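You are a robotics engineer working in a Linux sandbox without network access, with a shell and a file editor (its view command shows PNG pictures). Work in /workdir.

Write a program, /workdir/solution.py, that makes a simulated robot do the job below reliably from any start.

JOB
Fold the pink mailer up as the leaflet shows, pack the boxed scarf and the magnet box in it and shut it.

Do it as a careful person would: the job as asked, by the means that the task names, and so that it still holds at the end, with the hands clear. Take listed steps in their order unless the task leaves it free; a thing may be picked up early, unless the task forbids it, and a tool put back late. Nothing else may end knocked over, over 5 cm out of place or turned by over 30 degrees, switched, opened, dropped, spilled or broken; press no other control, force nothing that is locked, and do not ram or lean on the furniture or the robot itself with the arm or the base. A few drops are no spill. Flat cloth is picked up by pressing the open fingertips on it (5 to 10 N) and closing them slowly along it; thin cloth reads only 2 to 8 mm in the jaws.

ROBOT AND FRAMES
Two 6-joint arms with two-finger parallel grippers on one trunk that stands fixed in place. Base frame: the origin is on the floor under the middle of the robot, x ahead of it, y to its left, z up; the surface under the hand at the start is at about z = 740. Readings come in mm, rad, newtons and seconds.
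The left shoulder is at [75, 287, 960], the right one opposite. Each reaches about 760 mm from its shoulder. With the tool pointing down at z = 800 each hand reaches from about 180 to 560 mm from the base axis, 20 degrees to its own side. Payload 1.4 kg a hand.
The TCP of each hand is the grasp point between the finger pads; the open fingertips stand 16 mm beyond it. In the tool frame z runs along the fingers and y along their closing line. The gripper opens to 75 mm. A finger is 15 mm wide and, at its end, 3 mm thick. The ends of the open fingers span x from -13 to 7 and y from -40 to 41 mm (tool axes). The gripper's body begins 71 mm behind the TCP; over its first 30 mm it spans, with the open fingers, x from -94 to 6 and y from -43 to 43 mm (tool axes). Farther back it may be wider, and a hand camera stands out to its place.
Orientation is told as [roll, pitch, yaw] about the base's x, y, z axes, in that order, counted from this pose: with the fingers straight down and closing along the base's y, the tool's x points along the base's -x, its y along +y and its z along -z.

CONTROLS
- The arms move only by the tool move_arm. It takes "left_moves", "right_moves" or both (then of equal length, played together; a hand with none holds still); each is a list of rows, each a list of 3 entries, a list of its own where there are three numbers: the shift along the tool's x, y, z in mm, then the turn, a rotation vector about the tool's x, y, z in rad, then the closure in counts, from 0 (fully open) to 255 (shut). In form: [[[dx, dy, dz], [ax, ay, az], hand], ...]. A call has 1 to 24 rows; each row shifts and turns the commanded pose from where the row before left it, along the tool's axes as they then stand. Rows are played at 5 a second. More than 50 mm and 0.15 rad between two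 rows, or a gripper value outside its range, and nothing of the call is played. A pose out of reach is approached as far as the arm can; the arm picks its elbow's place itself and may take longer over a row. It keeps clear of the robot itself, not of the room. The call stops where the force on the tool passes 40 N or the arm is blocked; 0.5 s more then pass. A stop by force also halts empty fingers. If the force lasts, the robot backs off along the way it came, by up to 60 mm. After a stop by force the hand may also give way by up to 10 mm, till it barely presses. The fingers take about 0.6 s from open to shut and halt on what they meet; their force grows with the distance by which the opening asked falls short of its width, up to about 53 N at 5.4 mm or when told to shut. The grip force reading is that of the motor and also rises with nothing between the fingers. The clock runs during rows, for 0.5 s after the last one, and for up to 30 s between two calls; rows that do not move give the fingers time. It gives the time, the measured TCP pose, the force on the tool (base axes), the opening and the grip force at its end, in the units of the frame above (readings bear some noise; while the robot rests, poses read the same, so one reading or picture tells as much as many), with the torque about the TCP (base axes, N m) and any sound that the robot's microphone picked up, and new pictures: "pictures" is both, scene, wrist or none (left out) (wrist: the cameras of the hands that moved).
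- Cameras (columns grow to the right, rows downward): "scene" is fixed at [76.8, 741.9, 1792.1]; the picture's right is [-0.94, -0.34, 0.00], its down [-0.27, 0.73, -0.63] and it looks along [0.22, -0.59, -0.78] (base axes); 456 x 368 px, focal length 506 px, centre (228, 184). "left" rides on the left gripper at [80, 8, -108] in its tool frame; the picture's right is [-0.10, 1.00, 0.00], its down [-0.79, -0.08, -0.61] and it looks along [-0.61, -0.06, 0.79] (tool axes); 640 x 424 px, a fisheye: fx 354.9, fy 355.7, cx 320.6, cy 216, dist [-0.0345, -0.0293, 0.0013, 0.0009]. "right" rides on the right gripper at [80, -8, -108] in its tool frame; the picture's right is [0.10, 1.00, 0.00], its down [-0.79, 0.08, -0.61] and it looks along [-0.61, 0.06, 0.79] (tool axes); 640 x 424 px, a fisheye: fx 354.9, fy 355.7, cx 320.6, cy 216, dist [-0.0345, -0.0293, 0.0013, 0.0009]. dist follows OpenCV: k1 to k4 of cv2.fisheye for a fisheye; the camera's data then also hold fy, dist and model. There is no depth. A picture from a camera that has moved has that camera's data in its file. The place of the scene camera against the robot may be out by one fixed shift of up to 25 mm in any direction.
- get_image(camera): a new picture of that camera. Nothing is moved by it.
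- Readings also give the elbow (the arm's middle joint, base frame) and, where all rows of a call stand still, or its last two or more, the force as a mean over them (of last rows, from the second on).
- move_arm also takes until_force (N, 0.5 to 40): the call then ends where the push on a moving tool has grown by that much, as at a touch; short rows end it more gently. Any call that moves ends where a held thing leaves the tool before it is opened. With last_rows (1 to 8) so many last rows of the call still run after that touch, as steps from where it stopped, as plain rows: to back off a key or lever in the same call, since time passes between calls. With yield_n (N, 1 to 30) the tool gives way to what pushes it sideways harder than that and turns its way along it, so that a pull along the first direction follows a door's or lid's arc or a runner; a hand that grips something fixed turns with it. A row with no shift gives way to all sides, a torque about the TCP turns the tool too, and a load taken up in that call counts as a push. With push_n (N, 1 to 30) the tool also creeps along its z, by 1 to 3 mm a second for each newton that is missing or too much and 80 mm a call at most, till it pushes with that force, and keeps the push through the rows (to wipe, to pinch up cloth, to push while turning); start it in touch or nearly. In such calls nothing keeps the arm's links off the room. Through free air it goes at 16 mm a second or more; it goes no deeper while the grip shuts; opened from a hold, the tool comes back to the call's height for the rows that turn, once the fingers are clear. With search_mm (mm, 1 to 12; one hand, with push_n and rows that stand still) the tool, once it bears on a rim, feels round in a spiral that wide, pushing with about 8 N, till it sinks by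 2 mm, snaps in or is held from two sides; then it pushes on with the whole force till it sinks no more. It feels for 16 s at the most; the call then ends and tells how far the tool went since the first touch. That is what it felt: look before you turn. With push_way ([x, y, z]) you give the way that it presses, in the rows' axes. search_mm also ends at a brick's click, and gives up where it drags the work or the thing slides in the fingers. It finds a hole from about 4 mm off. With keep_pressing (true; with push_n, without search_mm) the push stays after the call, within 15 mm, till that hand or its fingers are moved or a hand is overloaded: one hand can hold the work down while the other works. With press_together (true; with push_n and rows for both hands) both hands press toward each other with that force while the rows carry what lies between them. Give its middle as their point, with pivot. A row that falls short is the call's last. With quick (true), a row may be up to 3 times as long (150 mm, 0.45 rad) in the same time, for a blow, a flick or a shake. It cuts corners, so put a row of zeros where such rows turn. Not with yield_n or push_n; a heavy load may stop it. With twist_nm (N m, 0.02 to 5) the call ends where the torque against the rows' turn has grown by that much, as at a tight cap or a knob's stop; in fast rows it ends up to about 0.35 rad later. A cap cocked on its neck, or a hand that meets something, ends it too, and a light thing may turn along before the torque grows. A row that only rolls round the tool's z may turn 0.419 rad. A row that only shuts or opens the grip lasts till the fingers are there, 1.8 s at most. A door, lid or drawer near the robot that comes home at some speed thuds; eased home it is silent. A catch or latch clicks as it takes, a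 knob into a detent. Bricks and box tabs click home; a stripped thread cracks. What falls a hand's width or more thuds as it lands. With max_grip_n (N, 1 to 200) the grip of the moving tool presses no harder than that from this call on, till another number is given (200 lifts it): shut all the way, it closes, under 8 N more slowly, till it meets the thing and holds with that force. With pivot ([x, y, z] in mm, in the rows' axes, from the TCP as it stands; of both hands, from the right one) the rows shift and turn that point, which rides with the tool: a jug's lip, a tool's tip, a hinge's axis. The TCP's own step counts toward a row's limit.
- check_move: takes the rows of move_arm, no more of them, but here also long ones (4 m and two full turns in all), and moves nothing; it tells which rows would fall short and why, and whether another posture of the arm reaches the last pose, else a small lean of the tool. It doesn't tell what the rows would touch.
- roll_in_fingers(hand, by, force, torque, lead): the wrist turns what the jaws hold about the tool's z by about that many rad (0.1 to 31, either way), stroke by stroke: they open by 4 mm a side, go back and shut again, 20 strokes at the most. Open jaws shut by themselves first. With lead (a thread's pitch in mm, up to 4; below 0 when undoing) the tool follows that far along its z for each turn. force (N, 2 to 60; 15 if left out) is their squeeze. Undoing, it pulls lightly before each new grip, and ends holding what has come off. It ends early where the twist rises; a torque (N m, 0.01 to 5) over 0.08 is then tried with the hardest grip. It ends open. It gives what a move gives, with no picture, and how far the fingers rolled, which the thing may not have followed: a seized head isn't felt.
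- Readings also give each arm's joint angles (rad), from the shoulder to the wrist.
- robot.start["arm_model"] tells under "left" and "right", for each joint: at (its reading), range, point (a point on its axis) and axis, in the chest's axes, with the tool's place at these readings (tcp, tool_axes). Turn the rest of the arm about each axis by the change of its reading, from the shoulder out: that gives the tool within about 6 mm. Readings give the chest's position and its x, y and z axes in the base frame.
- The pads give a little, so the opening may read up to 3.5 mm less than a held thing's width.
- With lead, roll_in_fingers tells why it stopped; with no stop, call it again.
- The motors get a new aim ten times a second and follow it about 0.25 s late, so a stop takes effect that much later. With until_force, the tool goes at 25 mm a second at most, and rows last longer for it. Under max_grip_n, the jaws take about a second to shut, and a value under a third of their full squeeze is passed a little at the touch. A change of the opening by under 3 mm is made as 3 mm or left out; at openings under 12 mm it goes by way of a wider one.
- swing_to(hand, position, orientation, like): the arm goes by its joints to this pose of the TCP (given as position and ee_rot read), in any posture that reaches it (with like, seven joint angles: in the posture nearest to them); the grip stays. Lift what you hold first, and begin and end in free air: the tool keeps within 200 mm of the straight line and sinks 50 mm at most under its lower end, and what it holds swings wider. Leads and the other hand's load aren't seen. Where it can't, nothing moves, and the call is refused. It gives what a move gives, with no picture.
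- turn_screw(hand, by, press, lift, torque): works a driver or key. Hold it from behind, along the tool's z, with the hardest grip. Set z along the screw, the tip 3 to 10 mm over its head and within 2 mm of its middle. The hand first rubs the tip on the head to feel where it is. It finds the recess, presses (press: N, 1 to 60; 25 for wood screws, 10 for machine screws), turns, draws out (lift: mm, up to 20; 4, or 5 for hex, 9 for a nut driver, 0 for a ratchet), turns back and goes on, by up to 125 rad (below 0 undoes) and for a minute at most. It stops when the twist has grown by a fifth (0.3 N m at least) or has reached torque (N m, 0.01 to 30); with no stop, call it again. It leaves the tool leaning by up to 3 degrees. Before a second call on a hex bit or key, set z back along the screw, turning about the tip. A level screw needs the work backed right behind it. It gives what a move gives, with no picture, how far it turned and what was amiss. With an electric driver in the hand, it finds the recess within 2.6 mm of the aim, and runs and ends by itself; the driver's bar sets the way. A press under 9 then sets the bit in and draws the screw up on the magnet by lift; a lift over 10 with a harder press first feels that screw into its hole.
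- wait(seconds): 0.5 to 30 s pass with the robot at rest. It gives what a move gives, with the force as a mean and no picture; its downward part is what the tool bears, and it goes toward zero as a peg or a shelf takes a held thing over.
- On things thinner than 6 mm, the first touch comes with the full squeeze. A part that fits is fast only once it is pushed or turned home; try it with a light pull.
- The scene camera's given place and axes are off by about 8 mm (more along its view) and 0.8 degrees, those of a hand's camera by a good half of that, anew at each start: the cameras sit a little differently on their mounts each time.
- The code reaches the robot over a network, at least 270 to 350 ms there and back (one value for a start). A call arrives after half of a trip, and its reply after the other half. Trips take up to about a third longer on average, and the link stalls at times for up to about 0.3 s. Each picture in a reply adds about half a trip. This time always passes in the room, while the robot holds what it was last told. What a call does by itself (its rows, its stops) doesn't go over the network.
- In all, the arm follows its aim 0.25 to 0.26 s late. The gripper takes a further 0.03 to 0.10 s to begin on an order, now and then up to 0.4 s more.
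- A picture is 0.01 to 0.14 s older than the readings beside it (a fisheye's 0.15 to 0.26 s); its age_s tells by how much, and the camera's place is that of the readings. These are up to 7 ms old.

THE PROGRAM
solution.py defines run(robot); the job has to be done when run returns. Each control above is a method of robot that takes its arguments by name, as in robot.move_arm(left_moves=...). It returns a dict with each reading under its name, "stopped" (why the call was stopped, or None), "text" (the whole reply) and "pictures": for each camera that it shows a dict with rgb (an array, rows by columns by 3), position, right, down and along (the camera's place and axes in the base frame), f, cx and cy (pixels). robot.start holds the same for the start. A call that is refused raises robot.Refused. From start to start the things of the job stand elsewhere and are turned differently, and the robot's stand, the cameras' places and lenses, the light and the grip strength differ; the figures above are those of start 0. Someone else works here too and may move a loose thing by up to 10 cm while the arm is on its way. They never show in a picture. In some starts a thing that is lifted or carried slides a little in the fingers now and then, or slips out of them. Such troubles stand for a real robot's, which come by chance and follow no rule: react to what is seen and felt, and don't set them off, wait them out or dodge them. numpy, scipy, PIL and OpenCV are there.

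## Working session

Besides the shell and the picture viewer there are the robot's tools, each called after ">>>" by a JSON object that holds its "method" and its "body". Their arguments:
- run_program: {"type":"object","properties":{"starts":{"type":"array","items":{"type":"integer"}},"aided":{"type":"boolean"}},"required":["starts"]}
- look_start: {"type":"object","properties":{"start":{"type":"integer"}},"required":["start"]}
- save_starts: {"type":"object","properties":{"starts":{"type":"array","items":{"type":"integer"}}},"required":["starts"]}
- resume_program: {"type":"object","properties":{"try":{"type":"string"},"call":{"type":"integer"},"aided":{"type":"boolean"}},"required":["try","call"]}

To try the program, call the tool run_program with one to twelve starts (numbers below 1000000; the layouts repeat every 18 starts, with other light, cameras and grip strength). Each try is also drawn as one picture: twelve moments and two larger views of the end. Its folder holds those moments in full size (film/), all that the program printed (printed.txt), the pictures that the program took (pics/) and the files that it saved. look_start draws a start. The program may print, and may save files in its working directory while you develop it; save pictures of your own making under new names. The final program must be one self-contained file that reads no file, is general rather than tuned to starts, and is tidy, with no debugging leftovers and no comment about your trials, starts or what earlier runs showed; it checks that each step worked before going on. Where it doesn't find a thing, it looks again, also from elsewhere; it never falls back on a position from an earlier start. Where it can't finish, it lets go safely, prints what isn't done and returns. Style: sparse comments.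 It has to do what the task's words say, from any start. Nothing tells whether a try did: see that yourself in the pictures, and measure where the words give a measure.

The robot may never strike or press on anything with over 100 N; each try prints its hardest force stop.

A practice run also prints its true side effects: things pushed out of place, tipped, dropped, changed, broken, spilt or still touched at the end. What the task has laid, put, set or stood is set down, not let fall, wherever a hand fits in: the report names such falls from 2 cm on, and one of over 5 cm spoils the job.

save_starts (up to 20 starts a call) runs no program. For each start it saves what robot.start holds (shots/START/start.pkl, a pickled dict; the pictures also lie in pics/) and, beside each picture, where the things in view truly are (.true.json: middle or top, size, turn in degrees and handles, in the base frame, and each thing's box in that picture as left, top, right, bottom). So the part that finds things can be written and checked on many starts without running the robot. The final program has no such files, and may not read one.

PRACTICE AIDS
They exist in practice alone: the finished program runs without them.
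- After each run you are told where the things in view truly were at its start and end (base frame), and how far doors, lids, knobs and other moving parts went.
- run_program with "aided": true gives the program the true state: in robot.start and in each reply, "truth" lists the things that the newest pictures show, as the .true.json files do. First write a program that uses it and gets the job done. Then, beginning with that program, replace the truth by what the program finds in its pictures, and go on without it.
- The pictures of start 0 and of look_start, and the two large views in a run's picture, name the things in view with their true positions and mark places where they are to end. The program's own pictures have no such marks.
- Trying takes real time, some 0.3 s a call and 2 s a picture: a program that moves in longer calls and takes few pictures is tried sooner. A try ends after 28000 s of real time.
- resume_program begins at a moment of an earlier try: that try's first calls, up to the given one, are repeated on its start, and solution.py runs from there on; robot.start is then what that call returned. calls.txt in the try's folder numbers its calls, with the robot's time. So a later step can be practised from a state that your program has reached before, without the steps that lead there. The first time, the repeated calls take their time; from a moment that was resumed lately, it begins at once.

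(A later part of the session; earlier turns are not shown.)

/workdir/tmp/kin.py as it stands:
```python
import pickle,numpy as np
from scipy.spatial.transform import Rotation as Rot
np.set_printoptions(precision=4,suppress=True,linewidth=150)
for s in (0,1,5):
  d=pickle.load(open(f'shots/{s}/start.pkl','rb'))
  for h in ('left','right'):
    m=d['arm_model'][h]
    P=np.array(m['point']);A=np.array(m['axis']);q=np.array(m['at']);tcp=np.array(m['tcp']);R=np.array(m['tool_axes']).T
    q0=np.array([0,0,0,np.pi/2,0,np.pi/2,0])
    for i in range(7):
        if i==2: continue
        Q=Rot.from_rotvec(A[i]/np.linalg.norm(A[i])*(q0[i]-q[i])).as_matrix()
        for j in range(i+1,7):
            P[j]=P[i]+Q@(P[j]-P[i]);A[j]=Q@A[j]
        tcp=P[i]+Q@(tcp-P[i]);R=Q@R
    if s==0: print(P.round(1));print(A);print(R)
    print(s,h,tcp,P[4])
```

```bash
cd /workdir && cat dev/job.py
```

```text
WORK_X = 408
CARRY_LEAN = 12
FINE = False


def span(a, b, step):
    return np.linspace(a, b, 1 + max(1, math.ceil(abs(b - a) / step)))


def along(table, t):
    """The columns of a table of rows, interpolated at t on its first column."""
    table = np.array(table, float)
    return [np.interp(t, table[:, 0], column) for column in table.T[1:]]


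def wall_axes(end, wall, ear=0):
    """Up a wall (end: -1 front, 1 back), out along its ear, and the ear's inward normal."""
    (c, s), (C, S) = cs(wall), cs(ear)
    inward, side = vec(-end * s, 0, c), vec(0, 1, 0)
    return vec(end * c, 0, s), C * side + S * inward, C * inward - S * side


def ear_point(end, wall, ear, up, out, off=0):
    u, d, n = wall_axes(end, wall, ear)
    return vec(WALL_X * end, EAR_Y, CARD / 2) + up * u + out * d - off * n


def ear_pinch(end, table, wall, camera_up=False, opening=0):
    """The tool on an ear; the table's rows are wall angle, ear angle, slant of the fingers, up and out."""
    ear, slant, up, out = along(table, wall)
    u, d, _ = wall_axes(end, wall, ear)
    c, s = cs(slant)
    return tool(ear_point(end, wall, ear, up, out), -(c * d + s * u), (c * u - s * d) * (1 if camera_up else -1),
                TIP + [0, max(0, opening / 2 - 2), 0])


BACK_ARC = [(0, 42, -5, 38, 23), (20, 42, 10, 38, 23), (58, 38, 28, 38, 24), (80, 15, 29, 39, 24),
            (100, -15, 29, 39, 24), (130, -24, 29, 39, 24), (158, -35, 29, 39, 24)]
FRONT_LIFT = [(0, 42, 0, 38, 16), (30, 42, 18, 39, 16), (70, 28, 42, 41, 16), (95, 12, 46, 42, 16)]
FRONT_ARC = [(50, 20, 32, 38, 14), (70, 15, 32, 38, 14), (95, -10, 32, 38, 14), (130, -22, 32, 38, 14),
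             (165, -38, 32, 37, 14)]
EAR_LIFT = [(6, 0), (14, 1), (24, 5), (32, 9.5), (38, 15)]
SIDE_LIFT = [(6, 0), (14, 0), (34, -2), (48, 2), (58, 8), (70, 16), (82, 27)]
# ear angle, then the tool's ahead, inward and camera bearing
SWEEP = {-1: [(-25, 25, 34, 247), (20, 25, 27, 245), (60, 20, 26, 243), (100, 10, 26, 240), (150, -11, 28, 249)],
         1: [(-50, -2, 28, 208), (20, -2, 30, 232), (50, 13, 36, 240), (100, 25, 42, 243), (150, 35, 44, 246)]}
# the inner fingertip's x, y and z, the tool's ahead and inward lean and the opening
ROLL = [(-13, 199, 7, 27, 38, 0), (-11, 192, 20, 29, 38, 0), (-6, 181, 41, 33, 38, 0), (0, 163, 63, 38, 38, 14),
        (6, 141, 79, 43, 36, 40), (11, 119, 89, 46, 34, 64), (15, 96, 94, 48, 32, 64), (16, 76, 91, 48, 32, 64),
        (16, 62, 83, 48, 32, 64), (16, 53, 71, 48, 30, 64), (16, 50, 57, 47, 24, 62), (16, 53, 44, 46, 16, 54),
        (16, 59, 32, 45, 12, 42), (16, 62, 23, 45, 6, 36), (16, 66, 19, 45, 0, 30), (16, 71, 19, 45, 0, 22),
        (16, 75, 20, 45, 0, 17), (16, 79, 20, 45, 0, 13)]
ITEMS = {'boxed scarf': (120, 54, 18), 'magnet box': (72, 46, 16)}


def astride(x, y, z, ahead=27, inward=0, opening=0):
    return pose((x, y, z), ahead, inward, 180, TIP - [0, opening / 2, 0])


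def flap(name, back, lid, angle):
    """A flap of the lid as a frame: origin on its crease, x along the lid, y outward, z into the box."""
    F = fold({'back': back, 'lid': lid, name: angle})[name]
    origin = {'wingL': (115.3, WING_Y), 'tuck': (219.7, 0), 'lid': (115.3, 0)}[name]
    return F @ frame(p=[*origin, CARD / 2])


def flap_pinch(F, x, y, slant):
    c, s = cs(slant)
    return F @ tool((x, y, 0), vec(-c, -s, 0), vec(-s, c, 0))


class Job(Rig):
    def picture(self, arm):
        return View(self.robot.get_image(camera=arm.name)['pictures'][arm.name])

    def survey(self):
        self.mailer = frame(p=(WORK_X, 0, TABLE))
        views = [View(picture) for picture in self.robot.start['pictures'].values()]
        move, _ = seek([Shade(view, inv(self.mailer) @ view.pose) for view in views], self.angles, 210, (-24, 0, 24))
        self.mailer = self.mailer @ move
        self.calibrate()

    def calibrate(self):
        over = pose((-30, 110, 110), 10, 15, 180)
        shots = {arm: [] for arm in self.arms}
        for opening in (75, 0):
            self.go({arm: [over] for arm in self.arms}, opening=opening, still=4)
            for arm in self.arms:
                shots[arm].append((self.picture(arm), arm.opening))
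        for arm in self.arms:
            arm.lens = find_lens(arm.s, shots[arm])
            self.look(arm)

    def park(self, *arms):
        self.go({arm: [pose((-50, 220, 130), 10, 20, 150)] for arm in arms})

    def hold(self, arm, x, y, ahead, inward, camera, force=20, short=0):
        """Press the floor down; short keeps the wrist in front of the upright lid on the way there."""
        def at(z, short=0):
            return pose((x - short, y, z), ahead, inward, camera)
        arm.go(shifted(at(105, short), (-15, 40, 0)), at(80, short), at(20, short), at(20), opening=0, still=2)
        self.look(arm)
        arm.settle(at(9), tries=1, near=2)
        for less in (0, 3, 6):
            arm.press(5, rows=4)
            if arm.press(force - less, rows=6, keep_pressing=True):
                return
        raise Trouble('the mailer could not be held down')

    def unhold(self, arm):
        arm.rise(20)
        T = arm.pose()
        arm.go(shifted(T, (-10, 10, 70)), shifted(T, (-25, 90, 95)))
        self.park(arm)

    def pry(self, arm, x, edge, lift, ahead, preload, opening=75):
        """Lift a flap off the table by the friction of one finger pad on its cut edge; lift has rows of up, inward."""
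        def at(gap, z):
            return pose((x, edge + gap, z), ahead, 7, 188, vec(7, opening / 2, 14.5))
        arm.go(at(25, 85), at(10, 60), at(7, 13), opening=opening, still=2)
        self.look(arm)
        arm.settle(at(4, 4), tries=1)
        arm.press(7, rows=5)
        self.note(arm, 'down', False)
        arm.press(3, by=(0, -preload, 0), rows=5)
        self.note(arm, 'preloaded', False)
        inward, top = self.mailer[:3, 1] * -arm.s, lift[-1][0]
        path = [shifted(arm.aim, inward * along(lift, up)[0] + UP * up) for up in span(6, top, 3.5)]
        self.play({arm: [(T, arm.grip) for T in path + path[-1:]]})
        self.note(arm, 'pried')
        arm.sag = np.zeros(6)
        arm.go(at(14, top + 2), still=1)
        arm.level(0)
        self.look(arm)

    def pry_ear(self, arm, end):
        for preload in (20, 26, 32):
            self.pry(arm, end * 80, 134.5, EAR_LIFT, 18 if end > 0 else 5, preload)
            if arm.angle('bear' if end > 0 else 'fear') > 10:
                return
        raise Trouble('an ear would not lift off the table')

    def take_ear(self, arm, at):
        T = at(0, 36)
        arm.go(shifted(T, (0, 62, 40)), opening=36)
        arm.settle(shifted(T, (0, 45, -3)), 1)
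        self.look(arm)
        low = UP * (4 - apply(T, TIP + [0, 16, 0])[2])
        arm.settle(shifted(T, low + (0, 36, 0)), 1)
        arm.go(shifted(T, low + (0, 12, 0)), shifted(T, (0, -2, -1)), step=8, still=1)
        arm.go(*[at(0, o) for o in (29, 22, 15, 8)], opening=(29, 22, 15, 8), still=1)
        arm.set_grip(0, rows=4, max_grip_n=25)
        self.note(arm, 'grip')

    def turn(self, arm, at, *stops):
        for a, b in zip(stops, stops[1:]):
            arm.go(*[at(t) for t in span(a, b, 4)[1:]], still=1)
            self.note(arm, f'turn {b}')

    def let_go(self, arm, T):
        self.drift = 15
        arm.set_grip(26, max_grip_n=200)
        arm.go(shifted(T, -T[:3, 2] * 50 + (0, 10, 0)), still=1)
        self.look(arm)
        arm.go(shifted(T, -T[:3, 2] * 70 + (-15, 35, 20)))

    def push_blank(self, end, x):
        """Both hands push on the side panels' edges at this end till the mailer's middle is at x, square."""
        def at(gap, z):
            return pose((end * (49.7 + gap), 186, z), 0, 33, 90)
        self.go({arm: [shifted(at(12, 70), (0, 25, 0)), at(12, 16)] for arm in self.arms}, opening=0, still=2)
        for arm in self.arms:
            self.look(arm)
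            arm.settle(at(12, 5), tries=1, near=2)
        goal = frame(p=[x, self.mailer[1, 3], TABLE])
        way = {arm: goal @ arm.own(at(1.5, 0)) for arm in self.arms}
        self.press({arm: np.zeros(3) for arm in self.arms}, 2, rows=4)
        for gain in (1, 1.2):
            by = {arm: (apply(way[arm], TIP) - apply(arm.in_base(), TIP)) * [gain, 0, 0] for arm in self.arms}
            self.press(by, 2, rows=3 + int(max(abs(b[0]) for b in by.values()) / 8))
        self.press({arm: vec(end * 16, 0, 0) for arm in self.arms}, 1, rows=3)
        self.mailer = goal
        for arm in self.arms:
            arm.rise(15)
        self.go({arm: [shifted(at(15, 70), (0, 25, 0))] for arm in self.arms}, still=1)
        for arm in self.arms:
            self.look(arm)

    def square(self, nearer_only=False):
        x, yaw = self.mailer[0, 3], math.degrees(math.asin(self.mailer[1, 0]))
        ahead = 186 * abs(cs(yaw)[1])
        if x > WORK_X + 12 or abs(yaw) > 5:
            self.push_blank(1, min(WORK_X, x - ahead))
        if self.mailer[0, 3] < WORK_X - 12 and not nearer_only:
            self.push_blank(-1, WORK_X)

    def worker(self):
        return self.left if self.mailer[1, 3] < 5 else self.right

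    def back_wall(self):
        arm = self.worker()
        self.park(arm)
        self.hold(arm.other, -8, 42, 18, 20, 90)
        self.pry_ear(arm, 1)

        def at(wall, opening=0):
            tilt, yaw = along([(60, 0, 0), (80, 2, 0), (105, 2, 0), (125, 0, 4), (155, 0, 12)], wall)
            return frame(rz(yaw) @ rx(tilt), UP * 1.5 * tilt) @ ear_pinch(1, BACK_ARC, wall, False, opening)
        self.take_ear(arm, at)
        self.turn(arm, at, 0, 40, 65)
        arm.set_grip(0, max_grip_n=200)
        self.turn(arm, at, 65, 92)
        self.unhold(arm.other)
        self.mailer = frame(p=[WORK_X, self.mailer[1, 3], TABLE])
        arm.go(at(100), step=10)
        self.turn(arm, at, 100, 140, 162)
        self.robot.wait(seconds=10)
        self.turn(arm, at, 162, 97)
        self.let_go(arm, at(97))

    def front_wall(self):
        arm = self.worker()
        self.park(arm)
        self.hold(arm.other, 14, 52, 5, 25, 76, short=58)
        self.pry_ear(arm, -1)

        def at(wall, opening=0):
            return ear_pinch(-1, FRONT_LIFT, wall, True, opening)
        self.take_ear(arm, at)
        self.turn(arm, at, 0, 60, 96, 65)
        self.let_go(arm, at(65))

    def front_over(self):
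        arm = self.worker()

        def at(wall):
            return ear_pinch(-1, FRONT_ARC, wall)
        start = max(self.angles['front'], 50)
        T = at(start)
        arm.go(pose((-90, 170, 110), 10, 35, 150), shifted(T, -T[:3, 2] * 70), opening=34)
        arm.settle(shifted(T, -T[:3, 2] * 45), 1)
        self.look(arm)
        arm.go(T, step=10, still=1)
        arm.set_grip(0, rows=4, max_grip_n=200)
        self.turn(arm, at, start, 120, 157)
        self.robot.wait(seconds=10)
        self.turn(arm, at, 157, 97)
        self.let_go(arm, at(97))

    def hold_floor(self, arm):
        self.hold(arm, -14, 51, 9, 23, 91)

    def sweep_ear(self, arm, end):
        wall, ear = ('back', 'bear') if end > 0 else ('front', 'fear')

        def at(angle):
            lean = along([(0, self.angles[wall]), (40, 86), (100, 86), (160, 78)], angle)[0]
            return pose(ear_point(end, lean, angle, 19, 32, 4.5), *along(SWEEP[end], angle))
        for _ in range(3):
            if self.angles[wall] < 76:
                self.nudge(arm, end)
            first = min(arm.angle(ear), 0) - 30
            wide = shifted(at(first), (end * 8, 42, 8))
            arm.go(pose((end * 25, 190, 110), 5, 28, 240), shifted(wide, (0, 20, 55)), wide, opening=0, still=2)
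            self.look(arm)
            arm.settle(shifted(at(first), (end * 6, 26, 0)), tries=1, near=3)
            stops = (first, 20, 60, 110, 158) if FINE else (first, 158)
            for a, b in zip(stops, stops[1:]):
                arm.go(*[at(t) for t in span(a, b, 10)], step=12, still=2 if b < 150 else 10)
                self.note(arm, f'swept {b}')
            arm.go(*[at(a) for a in span(158, 60, 14)[1:]])
            arm.go(shifted(at(60), (0, 45, 30)), shifted(at(60), (-10 * end, 65, 75)), still=1)
            self.look(arm)
            if arm.angle(ear) > 66:
                return
        raise Trouble('an ear would not stay folded in')

    def nudge(self, arm, end):
        """Push a wall upright from outside, the back one by the lid's wing."""
        def at(angle):
            if end < 0:
                return pose(ear_point(-1, angle, 0, 42, -12, 4.5), 22, 25, 245)
            F = fold({**self.angles, 'back': angle, 'wingL': arm.angle('wing')})
            return pose(apply(F['wingL'], [176, 113, -3]), -3, 42, 95)
        first = self.angles['back'] - 10 if end > 0 else self.angles['front'] - 22
        arm.go(pose((0, 200, 140), 5, 30, 170), shifted(at(first), (0, 55, 35)), at(first), opening=0, still=1)
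        arm.go(*[at(a) for a in span(first, 97, 6)], step=10, still=1)
        self.note(arm, 'nudged')
        arm.go(*[at(a) for a in span(97, 68, 6)], shifted(at(68), (0, 55, 35)), step=15)
        arm.go(pose((0, 190, 120), 5, 30, 170), still=1)
        self.look(arm)

    def roll_side(self, arm):
        for preload in (26, 30, 26, 34):
            self.pry(arm, -6, 214.7, SIDE_LIFT, 22, preload, opening=56)
            if 2 * arm.angle('outer') + arm.angle('top') + arm.angle('inner') > 6:
                break
        else:
            raise Trouble('a side would not lift off the table')
        arm.go(astride(-13, 238, 60, 27, 25), astride(-13, 232, 16, 27, 38), opening=0, still=2)
        self.look(arm)
        arm.settle(astride(-13, 224, 7, 27, 38), 1)
        for rows, step in ((ROLL[:8], 10), (ROLL[8:15], 10), (ROLL[15:], 2)):
            arm.go(*[astride(*row) for row in rows], opening=[row[-1] for row in rows], step=step, still=1)
            self.note(arm, 'roll', False)
        self.latch(arm)

    def latch(self, arm):
        """With the palm on the ridge, squeeze the tabs over their slots, then ease the fingers and press them home."""
        self.heard = ''
        arm.press(8, rows=6)
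        self.note(arm, f'landed {math.degrees(math.asin(arm.pose()[0,2])):.1f}', False)
        for force in (16, 19, 22, 22):
            arm.press(force - 4, rows=4)
            self.note(arm, f'pressed {math.degrees(math.asin(arm.pose()[0,2])):.1f}', False)
            arm.set_grip(0, rows=5, max_grip_n=28)
            self.note(arm, 'pinched', False)
            if 'click' in self.heard:
                arm.press(14, rows=3, keep_pressing=True)
                return
            arm.press(force, rows=3)
            arm.grip = closure(12.5)
            arm.press(force, rows=6)
            self.note(arm, f'eased {force} {math.degrees(math.asin(arm.pose()[0,2])):.1f}', False)
        raise Trouble('a side did not latch')

    def take_wall(self, arm, x, ahead):
        def at(z, opening=34):
            return astride(x, 85 - opening / 2, z, ahead, 0, opening)
        for _ in range(3):
            arm.go(shifted(at(115), (-15, 40, 0)), at(84), opening=34, still=2)
            self.look(arm)
            arm.settle(at(76), 1)
            arm.go(at(46), step=15, still=1)
            arm.set_grip(0, rows=4, max_grip_n=30)
            self.note(arm, 'wall held')
            if 6 < arm.opening < 14:
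                return
            self.leave_wall(arm)
        raise Trouble('a side wall could not be gripped')

    def leave_wall(self, arm):
        arm.set_grip(26, rows=3, max_grip_n=200)
        arm.rise(24)
        T = arm.pose()
        arm.go(shifted(T, (-8, 0, 80 - apply(T, TIP)[2])), step=15, still=1)

    def lean_lid(self, arm):
        """Bend the lid back, to make room for the wrists over the box."""
        def at(lid):
            return pose(apply(flap('lid', 86, 0, lid), (80, 58, 3)), 46, 12, 170)
        self.leave_wall(arm)
        arm.go(*[at(a) for a in span(25, -44, 6)], opening=0, step=12, still=3)
        self.note(arm, 'lid leant')
        arm.go(at(-15), at(20), astride(-12, 85, 90, 31))

    def find(self, arm, name, around, reach):
        """The top of an item within reach of a point of the base frame, or None."""
        view = self.picture(arm)
        hidden = gripper_mask(view, arm.lens, arm.opening)
        U, quality = spot(view, arm.in_base() @ arm.lens, hidden, ITEMS[name], around, reach)
        return U if quality > .42 else None

    def search(self, name):
        arms = self.arms if name == 'boxed scarf' else self.arms[::-1]
        for x, y, camera in ((-95, 300, 180), (-30, 400, 130), (-120, 170, 180)):
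            for arm in arms:
                arm.go(pose((x, y, 220), 15, 5, camera), opening=75, still=2)
                U = self.find(arm, name, apply(self.mailer, (30, 270 * arm.s, ITEMS[name][2])), 280)
                if U is not None:
                    return U
                self.park(arm)
        raise Trouble(f'the {name} is nowhere to be seen')

    def pick(self, name):
        """Grip an item across its width and lift it a little; gives the arm, or None."""
        _, width, height = ITEMS[name]
        U = self.search(name)
        arm = self.left if apply(inv(self.mailer), U[:3, 3])[1] > 0 else self.right

        def at(up, out=0):
            V = arm.own(inv(self.mailer) @ U)
            bearing = (math.degrees(math.atan2(V[1, 0], V[0, 0])) - 35) % 180 + 35
            return frame(rz(bearing - 90), V[:3, 3]) @ pose((0, out, up - height), 0, CARRY_LEAN, 90)
        for up, out in ((105, 25), (44, 0), (44, 0), (44, 0), (44, 0)):
            arm.settle(at(up, out), 1, near=4, opening=75)
            before, U = U, self.find(arm, name, vec(*U[:2, 3], TABLE + height), 130)
            if U is None or not out and np.linalg.norm(U[:2, 3] - before[:2, 3]) < 9:
                break
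        if U is not None:
            arm.settle(at(30), 1)
            arm.go(at(4), step=9, still=2)
            arm.set_grip(0, rows=4, max_grip_n=30)
            self.note(arm, 'gripped')
            if abs(arm.opening - width) < 5:
                arm.go(at(20), step=10, still=1)
                if abs(arm.opening - width) < 5:
                    return arm
            arm.set_grip(75, max_grip_n=200)
        arm.rise(70)
        return None

    def place(self, arm, name, level):
        _, width, height = ITEMS[name]

        def at(up, y=0):
            return pose((2, y, up), 4, CARRY_LEAN, 90)
        if arm.tip()[1] > 200:
            arm.go(at(22, 200))
        arm.go(at(82, 185), at(82), still=2)
        self.look(arm)
        arm.settle(at(78), 1)
        if abs(arm.opening - width) < 5:
            arm.go(at(level + 9), step=14, still=1)
            arm.press(4, rows=5)
            self.note(arm, 'down')
        arm.set_grip(width + 7, rows=3, max_grip_n=200)
        arm.rise(12)
        arm.go(at(78), step=15, still=1)
        self.look(arm)
        packed = self.lies_inside(arm, name, level + height)
        arm.go(at(100, 150))
        self.park(arm)
        return packed

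    def lies_inside(self, arm, name, top):
        """Whether the middle of the box shows the colour of this item's top."""
        view = self.picture(arm)
        points = np.mgrid[-15:16:5, -24:25:6, top:top + 1].reshape(3, -1).T
        at = view.project(apply(inv(arm.in_base() @ arm.lens) @ self.mailer, points)).astype('float32')
        rgb = cv2.remap(view.rgb.astype('float32'), at[None, :, 0], at[None, :, 1], cv2.INTER_LINEAR)[0]
        bluish = rgb[:, 2] > 1.1 * rgb[:, 0]
        share = np.mean(bluish if name == 'boxed scarf' else ~bluish & (rgb[:, 1] > .84 * rgb[:, 0]))
        print('   inside', share, np.median(rgb, 0))
        return share > .55

    def pack(self, name, level):
        for _ in range(5):
            arm = self.pick(name)
            if arm and self.place(arm, name, level):
                return
        raise Trouble(f'the {name} could not be packed')

    def centre(self):
        """Slide the box by one wall to where both hands reach its lid well."""
        arm = self.left if self.mailer[1, 3] > 0 else self.right
        self.take_wall(arm, -6, 27)
        for self.mailer in between(self.mailer, frame(p=[WORK_X, 0, TABLE]), 70):
            arm.go(astride(-6, 85, 46, 27), step=12)
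        arm.settle(astride(-6, 85, 46, 27), 1)
        self.drift = 15
        self.leave_wall(arm)
        self.look(arm)
        self.park(arm)

    def fold_wings(self):
        def at(back, lid, wing):
            return flap_pinch(flap('wingL', back, lid, wing), 62, 30, 48)
        back, lid = self.angles['back'], self.angles['lid']

        def first(arm, away=0):
            T = at(back, lid, arm.angle('wing'))
            T = frame(at(88, -3, max(arm.angle('wing'), -5))[:3, :3], T[:3, 3])
            return shifted(T, -T[:3, 2] * away)
        self.go({arm: [first(arm, 75), first(arm, 50)] for arm in self.arms}, opening=50, still=2)
        for arm in self.arms:
            self.look(arm)
        back, lid = self.angles['back'], self.angles['lid']
        self.go({arm: [first(arm)] for arm in self.arms}, step=12, still=1)
        self.set_grips(0, rows=5, max_grip_n=25)
        for a, b in ((0, 50), (50, 85), (85, 45)):
            self.go({arm: [at(89, np.interp(w, (0, 50), (-4, 8)), w) for w in span(a, b, 6)] for arm in self.arms}, still=1)
            self.note(self.left, f'wings {b}')
        T = at(89, 8, 45)
        self.set_grips(30, max_grip_n=200)
        self.go({arm: [shifted(T, -T[:3, 2] * 55)] for arm in self.arms}, step=15, still=1)
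        for arm in self.arms:
            self.look(arm)

    def crease_wings(self):
        """Swing each wing in with the near finger and squeeze it flat against the lid, which the far finger backs."""
        def at(wing, away=0):
            c, s = cs(wing)
            opening = 30 * s + np.interp(wing, (100, 170), (12, 2))
            inward = np.interp(wing, (45, 90, 170), (0, WIN, 2))
            T = tool((72, WING_Y + 30 * c - inward + away, 30 * s + 1), vec(-cs(SLOT)[0], -cs(SLOT)[1], 0), vec(-1, 1, 0),
                     TIP - [0, opening / 2, 0])
            return flap('lid', self.angles['back'], 0, self.angles['lid']) @ T, opening
        self.go({arm: [at(45, 60)[0], at(45, 40)[0]] for arm in self.arms}, opening=at(45)[1], still=2)
        for arm in self.arms:
            self.look(arm)
        for arm in self.arms:
            arm.settle(at(45, 22)[0], 1)
        for a, b in ((45, 100), (100, 170)):
            poses, openings = zip(*[at(w) for w in span(a, b, 8)])
            self.go({arm: poses for arm in self.arms}, opening=openings, step=10, still=2)
            self.note(self.left, f'creased {b}')
        self.robot.wait(seconds=3)
        poses, openings = zip(*[at(w) for w in span(170, 125, 12)])
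        self.go({arm: poses for arm in self.arms}, opening=openings)
        self.go({arm: [at(90, 22)[0], at(90, 60)[0]] for arm in self.arms}, opening=at(90)[1], step=12, still=1)
        for arm in self.arms:
            self.look(arm)
        self.park(*self.arms)

    def fold_tuck(self, arm):
        self.hold_ridge(arm.other, -12, 16)

        def at(lid, tuck):
            return flap_pinch(flap('tuck', self.angles['back'], lid, tuck), 24, 40, 35)
        T = at(self.angles['lid'], self.angles['tuck'])
        arm.go(shifted(T, -T[:3, 2] * 60 + (0, 40, -10)), shifted(T, -T[:3, 2] * 55), opening=50, still=2)
        self.look(arm)
        lid, first = self.angles['lid'], self.angles['tuck']
        arm.go(at(lid, first), step=12, still=1)
        arm.set_grip(0, rows=4, max_grip_n=200)
        arm.go(*[at(np.interp(t, (first, 60), (lid, -8)), t) for t in span(first, TUCK_FOLD, 6)], still=2)
        self.note(arm, 'tuck')
        arm.go(*[at(np.interp(t, (50, 90), (3, -8)), t) for t in span(TUCK_FOLD, 50, 6)], still=1)
        T = at(3, 50)
        arm.set_grip(36)
        arm.go(shifted(T, -T[:3, 2] * 55), step=15, still=1)
        self.look(arm)

    def hold_ridge(self, arm, x, ahead):
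        def at(z):
            return pose((x, 85, z), ahead, 24, 180)
        arm.go(shifted(at(100), (-10, 60, 0)), shifted(at(76), (0, 8, 0)), opening=0, still=2)
        self.look(arm)
        arm.settle(at(69), 2)
        arm.press(5, rows=4)
        arm.press(RIDGE, rows=5, keep_pressing=True)
        self.note(arm, 'ridge')

    def leave_ridge(self, arm):
        arm.rise(15)
        arm.go(shifted(arm.pose(), (-15, 50, 25)))
        self.park(arm)

    def tuck_in(self, arm):
        """Push the tuck flap in with the near finger and bring the lid down with the far one."""

        def near(point, opening=75, ahead=AHEAD):
            return pose(point, ahead, 18, 90, TIP - [0, opening / 2, 0])

        def on_tuck(lid, tuck):
            return apply(flap('tuck', 89, lid, tuck), (REACH, 22, -1.5))
        lid = self.angles['lid'] + self.angles['back'] - 89
        P = on_tuck(lid, self.angles['tuck'])
        arm.go(near(P + (0, 90, 50)), near(P + UP * 25), opening=75, still=2)
        self.look(arm)
        lid, first = self.angles['lid'] + self.angles['back'] - 89, self.angles['tuck']
        arm.settle(near(on_tuck(lid, first) + UP * 6), 1)
        arm.go(*[near(on_tuck(a, first)) for a in span(lid, LOW, 4)], step=8)
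        self.note(arm, 'landed')
        arm.go(*[near(on_tuck(LOW, t) + (OVER * (t - first) / (SQUEEZE - first), 0, 0)) for t in span(first, SQUEEZE, 8)], step=8, still=2)
        self.note(arm, 'pushed')
        for rows in (SQUEEZE_PATH[:2], SQUEEZE_PATH[2:4], SQUEEZE_PATH[4:]):
            arm.go(*[near((x, 22, z), *rest) for x, z, *rest in rows], opening=[row[2] for row in rows], step=5, still=1)
            self.note(arm, 'lowered')
        arm.go(near((-90, 22, 64), 68, 3), opening=68, step=5)
        arm.press(10, rows=8)
        self.note(arm, 'home')
        self.robot.wait(seconds=10)
        arm.rise(20)
        arm.go(near((-85, 30, 125), 66, 3), near((-80, 60, 140)), still=1)
        self.look(arm)
        self.park(arm)
        self.leave_ridge(arm.other)

    def shut_lid(self, arm):
        def at(z):
            return pose((-36, 12, z), 10, 10, 180)
        top = apply(flap('lid', 89, 0, self.angles['lid'] + self.angles['back'] - 89), (LID_L, 0, 0))[2]
        arm.go(at(top + 25), opening=40, still=2)
        self.look(arm)
        arm.go(at(66), step=6)
        arm.press(10, rows=8)
        self.note(arm, 'pressed')
        self.robot.wait(seconds=10)
        arm.rise(20)
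        arm.go(shifted(at(120), (-20, 20, 0)), still=1)
        self.look(arm)
        self.park(arm)


VEE, SQUEEZE, TUCK_FOLD, RIDGE, AHEAD, REACH, LOW, OVER, DOWN = 44, 118, 104, 18, 24, 38, 50, 9, 28
SQUEEZE_PATH = [(-29, 88, 60, 24), (-35, 82, 48, 24), (-40, 73, 44, 24), (-44, 61, 43, 24), (-54, 64, 48, 15), (-70, 67, 58, 7), (-82, 70, 66, 3)]
SLOT, WIN = 56, 8
```

```bash
cd /workdir && cat dev/dev.py dev/x9.py dev/x10.py mk.sh
```

```text
# ---- development only: truth, logs, resume, replica
import pickle, sys, glob, traceback, os
np.set_printoptions(precision=1, suppress=True, linewidth=170)
TN = {'front wall': 'front', 'back wall': 'back', 'lid': 'lid', 'tuck flap': 'tuck'}
for _a, _b in (('left', 'L'), ('right', 'R')):
    TN.update({_a + ' ' + k: v + _b for k, v in (('front ear', 'fear'), ('back ear', 'bear'), ('outer wall', 'outer'), ('wall top', 'top'), ('inner wall', 'inner'), ('lid wing', 'wing'))})
IDS = {(385, 270): 0, (508, 365): 1, (441, 331): 2, (455, 356): 3, (388, 288): 4, (502, 302): 5, (438, 378): 6, (431, 229): 7, (367, 272): 8, (460, 415): 9, (496, 217): 10, (449, 257): 11, (518, 343): 12, (505, 341): 13, (527, 293): 14, (498, 335): 15, (524, 275): 16, (457, 341): 17}
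def start_id(robot):
    for t in robot.start.get('truth', []):
        if t['name'] == 'boxed scarf': return IDS.get((int(t['centre'][0]), int(t['centre'][1])))
def brief(a): return ' '.join(f'{k}{v:.0f}' for k, v in a.items() if abs(v) > 1.5)
def overlay(view, camera, angles, k=2):
    im = cv2.resize(view.rgb[..., ::-1], None, fx=k, fy=k, interpolation=cv2.INTER_CUBIC); S = Sight(view)
    i, local, _, _, pink = S.outline(camera, angles); at = S.place(camera, angles, i, local)[2]
    for p, c in zip((at + .5) * k - .5, pink): cv2.circle(im, (int(p[0] * 16), int(p[1] * 16)), 20, (255, 0, 0) if c else (0, 120, 255), -1, cv2.LINE_AA, 4)
    return im
class Tap:
    def __init__(s, robot): s.r = robot; s.start = robot.start; s.n = 0; s.Refused = robot.Refused; s.truth = {}; s.things = {}; s.eat(robot.start)
    def eat(s, r):
        if 'sim' in r: s.truth = dict(r['sim']['ang']); s.sim = r['sim']
        for t in r.get('truth', []):
            if 'now' in t: s.truth[TN[t['name'][12:]]] = t['now']
            else: s.things[t['name']] = t
    def __getattr__(s, name):
        f = getattr(s.r, name)
        if not callable(f): return f
        def call(**kw):
            r = f(**kw); s.n += 1; s.eat(r)
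            for l in r['text'].split('\n'):
                if l and not l.startswith(('clock', 'left_', 'right_', 'chest', 'left joints', 'right joints', 'stops so far')) and name != 'get_image': print('   !', s.n, l[:200])
            return r
        return call
class Dev(Job):
    AIDED = True
    def __init__(s, robot):
        s.replica = 'sim' in robot.start
        super().__init__(Tap(robot)); s.shots = []; s.states = []; s.id = start_id(robot); s.done = None; s.rng = np.random.default_rng(1)
        if not s.replica and robot.start['clock'] > 0:
            for f in sorted(glob.glob('/workdir/runs/*/states.pkl'))[::-1]:
                hit = [z for z in pickle.load(open(f, 'rb')) if abs(z['clock'] - robot.start['clock']) < .11 and np.allclose(z['pos'], robot.start['left_position'] + robot.start['right_position'], atol=.6)]
                if hit: s.restore(hit[-1]); print('resumed', f, s.done); break
            else: raise SystemExit('no state')
    def state(s, name):
        return dict(done=name, n=s.robot.n, id=s.id, truth=dict(s.robot.truth), things=s.robot.things, clock=s.last['clock'], pos=s.last['left_position'] + s.last['right_position'],
                    rig=pickle.dumps({k: v for k, v in s.__dict__.items() if k in s.KEEP}), arms=pickle.dumps([{k: v for k, v in a.__dict__.items() if k != 'rig'} for a in s.arms]))
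    KEEP = ('bias', 'drift', 'mailer', 'angles', 'heard', 'home', 'items')
    def restore(s, z):
        s.__dict__.update(pickle.loads(z['rig'])); s.done, s.robot.n, s.id = z['done'], z['n'], z['id']; s.robot.truth = {**z['truth'], **s.robot.truth}; s.robot.things = {**z['things'], **s.robot.things}
        for a, d in zip(s.arms, pickle.loads(z['arms'])): a.__dict__.update(d)
    def mark(s, name):
        s.last = s.robot.wait(seconds=.5); z = s.state(name); print(f'=== {name} call {s.robot.n} t {s.last["clock"]:.0f}', brief(s.robot.truth))
        if s.replica:
            z['sim'] = s.robot.r.dump(); print('   hits', ' '.join(f'{k}={v[0]:.0f}@{v[1]}' for k, v in s.robot.r.hits.items())); s.robot.r.hits.clear(); z['frame'] = len(s.robot.r.film or []); print('   frame', z['frame'])
        s.states.append(z)
    def save(s):
        if not s.replica: pickle.dump(s.states, open('states.pkl', 'wb')); pickle.dump(s.shots, open('shots.pkl', 'wb'))
    def true_mailer(s):
        if s.replica: M = s.robot.sim['M']; return frame(rz(math.degrees(math.atan2(M[1, 0], M[0, 0]))), [*M[:2, 3], 740])
        t = s.robot.things['pink mailer']; return frame(rz(t['yaw'] + 90), [*t['centre'][:2], 740])
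    def where(s):
        if s.replica: M = s.robot.sim['M']; return f'M {M[:2,3].round()} {math.degrees(math.atan2(M[1,0],M[0,0])):.0f} tilt {math.degrees(math.acos(min(1,M[2,2]))):.0f}'
        t = s.robot.things.get('pink mailer'); return f"M {t['centre'][:2]} {t['yaw']+90:.0f} tilt {t['tilt']}" if t else ''
    def note(s, arm, text='', pic=True):
        if pic and not s.replica:
            r = s.robot.get_image(camera=arm.name); s.shots.append(dict(n=s.robot.n, arm=arm.name, pic=r['pictures'][arm.name], camera=inv(s.mailer) @ arm.in_base() @ arm.lens, lens=arm.lens, truth=dict(s.robot.truth), note=text, things=dict(s.robot.things)))
        print(f' {s.robot.n}' + (f' f{len(s.robot.r.film)}' if s.replica else ''), f'{arm.name[0]} {text} tip', arm.tip(), 'o', arm.opening, 'g', s.last.get(arm.name + '_grip_force'), 'F', s.last[arm.name + '_contact_force'], brief(s.robot.truth), s.where())
    def true_item(s, name):
        if s.replica: M = s.robot.sim['items'][name]; return frame(rz(math.degrees(math.atan2(M[1, 0], M[0, 0]))), M[:3, 3]), math.degrees(math.acos(min(1, M[2, 2])))
        t = s.robot.things[name]; return frame(rz(t['yaw']), t['centre']), t['tilt']
    def find(s, arm, name, around, reach):
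        if s.replica:
            s.last = s.robot.wait(seconds=.5); sim = s.robot.sim; V = arm.in_base() @ inv(sim['hand'][arm.name]) @ sim['items'][name]
            U = frame(rz(math.degrees(math.atan2(V[1, 0], V[0, 0]))), V[:3, 3] + UP * ITEMS[name][2] / 2)
            if np.linalg.norm(U[:2, 3] - around[:2]) > reach: U = None
        else:
            pic = s.robot.get_image(camera=arm.name)['pictures'][arm.name]; view = View(pic); camera = arm.in_base() @ arm.lens
            U, q = spot(view, camera, gripper_mask(view, arm.lens, arm.opening), ITEMS[name], around, reach)
            s.shots.append(dict(n=s.robot.n, arm=arm.name, pic=pic, base=camera, lens=arm.lens, opening=arm.opening, item=name, around=around, reach=reach, U=U, q=q, things=dict(s.robot.things), truth=dict(s.robot.truth), camera=inv(s.mailer) @ camera))
            print(f'    q {q:.2f}', end='')
            if q < .42: U = None
        T, tilt = s.true_item(name); yaw = lambda U: round(math.degrees(math.atan2(U[1, 0], U[0, 0])) % 180)
        print(f' {s.robot.n} {arm.name[0]} find {name}', *(() if U is None else (U[:3, 3], yaw(U))), 'true', T[:3, 3], yaw(T), 'tilt', round(tilt), 'in box', apply(inv(s.true_mailer()), T[:3, 3]))
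        return U
    def lies_inside(s, arm, name, top):
        if s.replica: return np.linalg.norm(apply(inv(s.true_mailer()), s.true_item(name)[0][:3, 3])[:2]) < 30
        s.note(arm, 'inside ' + name); return super().lies_inside(arm, name, top)
    def survey(s):
        if s.replica:
            s.mailer = s.true_mailer(); s.go({a: [pose((-30, 110, 110), 10, 15, 180)] for a in s.arms}, still=1)
            for a in s.arms: s.look(a)
        else: super().survey()
    def calibrate(s):
        print('survey', s.mailer[:2, 3], round(math.degrees(math.asin(s.mailer[1, 0]))), s.where()); super().calibrate()
    def look(s, arm, *a, **kw):
        before = arm.tip()
        if s.replica:
            s.last = s.robot.wait(seconds=.5); sim = s.robot.sim; s.angles.update(sim['ang'])
            U = inv(s.true_mailer()) @ sim['hand'][arm.name] @ frame(rm(s.rng.normal(size=3) * .003), s.rng.normal(size=3) * .5); s.fuse(arm, U); r = None
        else:
            pic = s.robot.get_image(camera=arm.name)['pictures'][arm.name]
            if s.AIDED: s.mailer = s.true_mailer() @ getattr(s, 'bias', np.eye(4))
            z = dict(n=s.robot.n, arm=arm.name, pic=pic, camera=inv(s.mailer) @ arm.in_base() @ arm.lens, lens=arm.lens, truth=dict(s.robot.truth), prior=dict(s.angles), args=(a, kw), things=dict(s.robot.things), opening=arm.opening, by=[f.name for f in traceback.extract_stack()[-4:-1]], mailer=s.mailer)
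            s.shots.append(z)
            if s.AIDED:
                s.angles.update(s.robot.truth); A = vec(*s.angles.values()); loose = 5 if arm.seen else 15
                r = Sight(View(pic)).fit(z['camera'], A, loose, np.full(16, .5), (30, 20, 12, 8, 5, 3, 3) if arm.seen else (50, 40, 30, 20, 12, 8, 5, 3, 3))
                if r['hits'].sum() > 25: s.fuse(arm, r['camera'] @ inv(arm.lens)); s.bias = inv(s.true_mailer()) @ s.mailer
            else: r = s.see(arm, View(pic), *a, **kw)
            z['fit'] = r
        print(f' {s.robot.n} {arm.name[0]} look', f"{r['hits'].sum():.0f}/{r['shown'].sum():.0f}" if r else '', 'tip', arm.tip(), 'moved', arm.tip() - before, brief(s.robot.truth), s.where())
        return r
def harness(robot, body, cls=Dev):
    keep = sys.stdout; sys.stdout = open('out.txt', 'w', buffering=1); job = None
    try: job = cls(robot); body(job)
    except BaseException: traceback.print_exc(file=sys.stdout, limit=-4); print(traceback.format_exc()[-300:], file=keep)
    finally:
        if job: job.save()
        sys.stdout.close(); sys.stdout = keep

def s_survey(j): j.survey(); j.square(True)
def s_back(j): j.back_wall()
def s_square(j): j.park(*j.arms); j.square()
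def s_front(j): j.front_wall()
def s_fover(j):
    j.front_over()
    if j.replica: preset(j, 83, front=88); preset(j, 84, back=74); j.look(j.worker())
def s_ears1(j):
    w = j.worker(); j.park(w); j.unhold(w.other); j.hold_floor(w.other); j.sweep_ear(w, -1); j.sweep_ear(w, 1); j.park(w)
def s_ears2(j):
    w = j.worker().other; j.unhold(w); j.hold_floor(w.other); j.sweep_ear(w, -1); j.sweep_ear(w, 1); j.park(w)
def s_nudge(j):
    w = j.worker().other; [j.nudge(w, e) for e, n in ((-1, 'front'), (1, 'back')) if j.angles[n] < 83]; j.park(w)
def s_side1(j): j.roll_side(j.worker().other)
def s_side2(j): w = j.worker(); j.unhold(w); j.roll_side(w)
def s_seat(j): w = j.worker(); j.lean_lid(w); j.leave_wall(w.other); j.look(w.other); j.park(*j.arms)
def s_pack(j): j.pack('boxed scarf', CARD); j.pack('magnet box', CARD + 18)
def s_centre(j): j.centre()
def s_wings(j): j.fold_wings()
def s_crease(j): j.crease_wings()
def s_tuck(j): j.fold_tuck(j.left)
def s_in(j): j.tuck_in(j.left)
def s_shut(j): j.shut_lid(j.left)
STEPS = [s_survey, s_back, s_square, s_front, s_fover, s_ears1, s_ears2, s_nudge, s_side1, s_side2, s_seat, s_pack, s_centre, s_wings, s_crease, s_tuck, s_in, s_shut]
def body(j, until=None):
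    names = [f.__name__ for f in STEPS]
    for f in STEPS[names.index(j.done) + 1 if j.done else 0:]:
        f(j); j.mark(f.__name__)
        if f.__name__ == until: break
def run(robot): harness(robot, body)
exec(open('/workdir/dev/x9.py').read().replace('def run(robot)', 'def run0(robot)'))
def run(robot):
    def b(j):
        names = [f.__name__ for f in STEPS]; f = STEPS[names.index(j.done) + 1]; f(j); j.mark(f.__name__)
    harness(robot, b)
cd /workdir/dev; cat kin.py cam.py model.py eye.py rig.py job.py dev.py $1.py > ../solution.py
```

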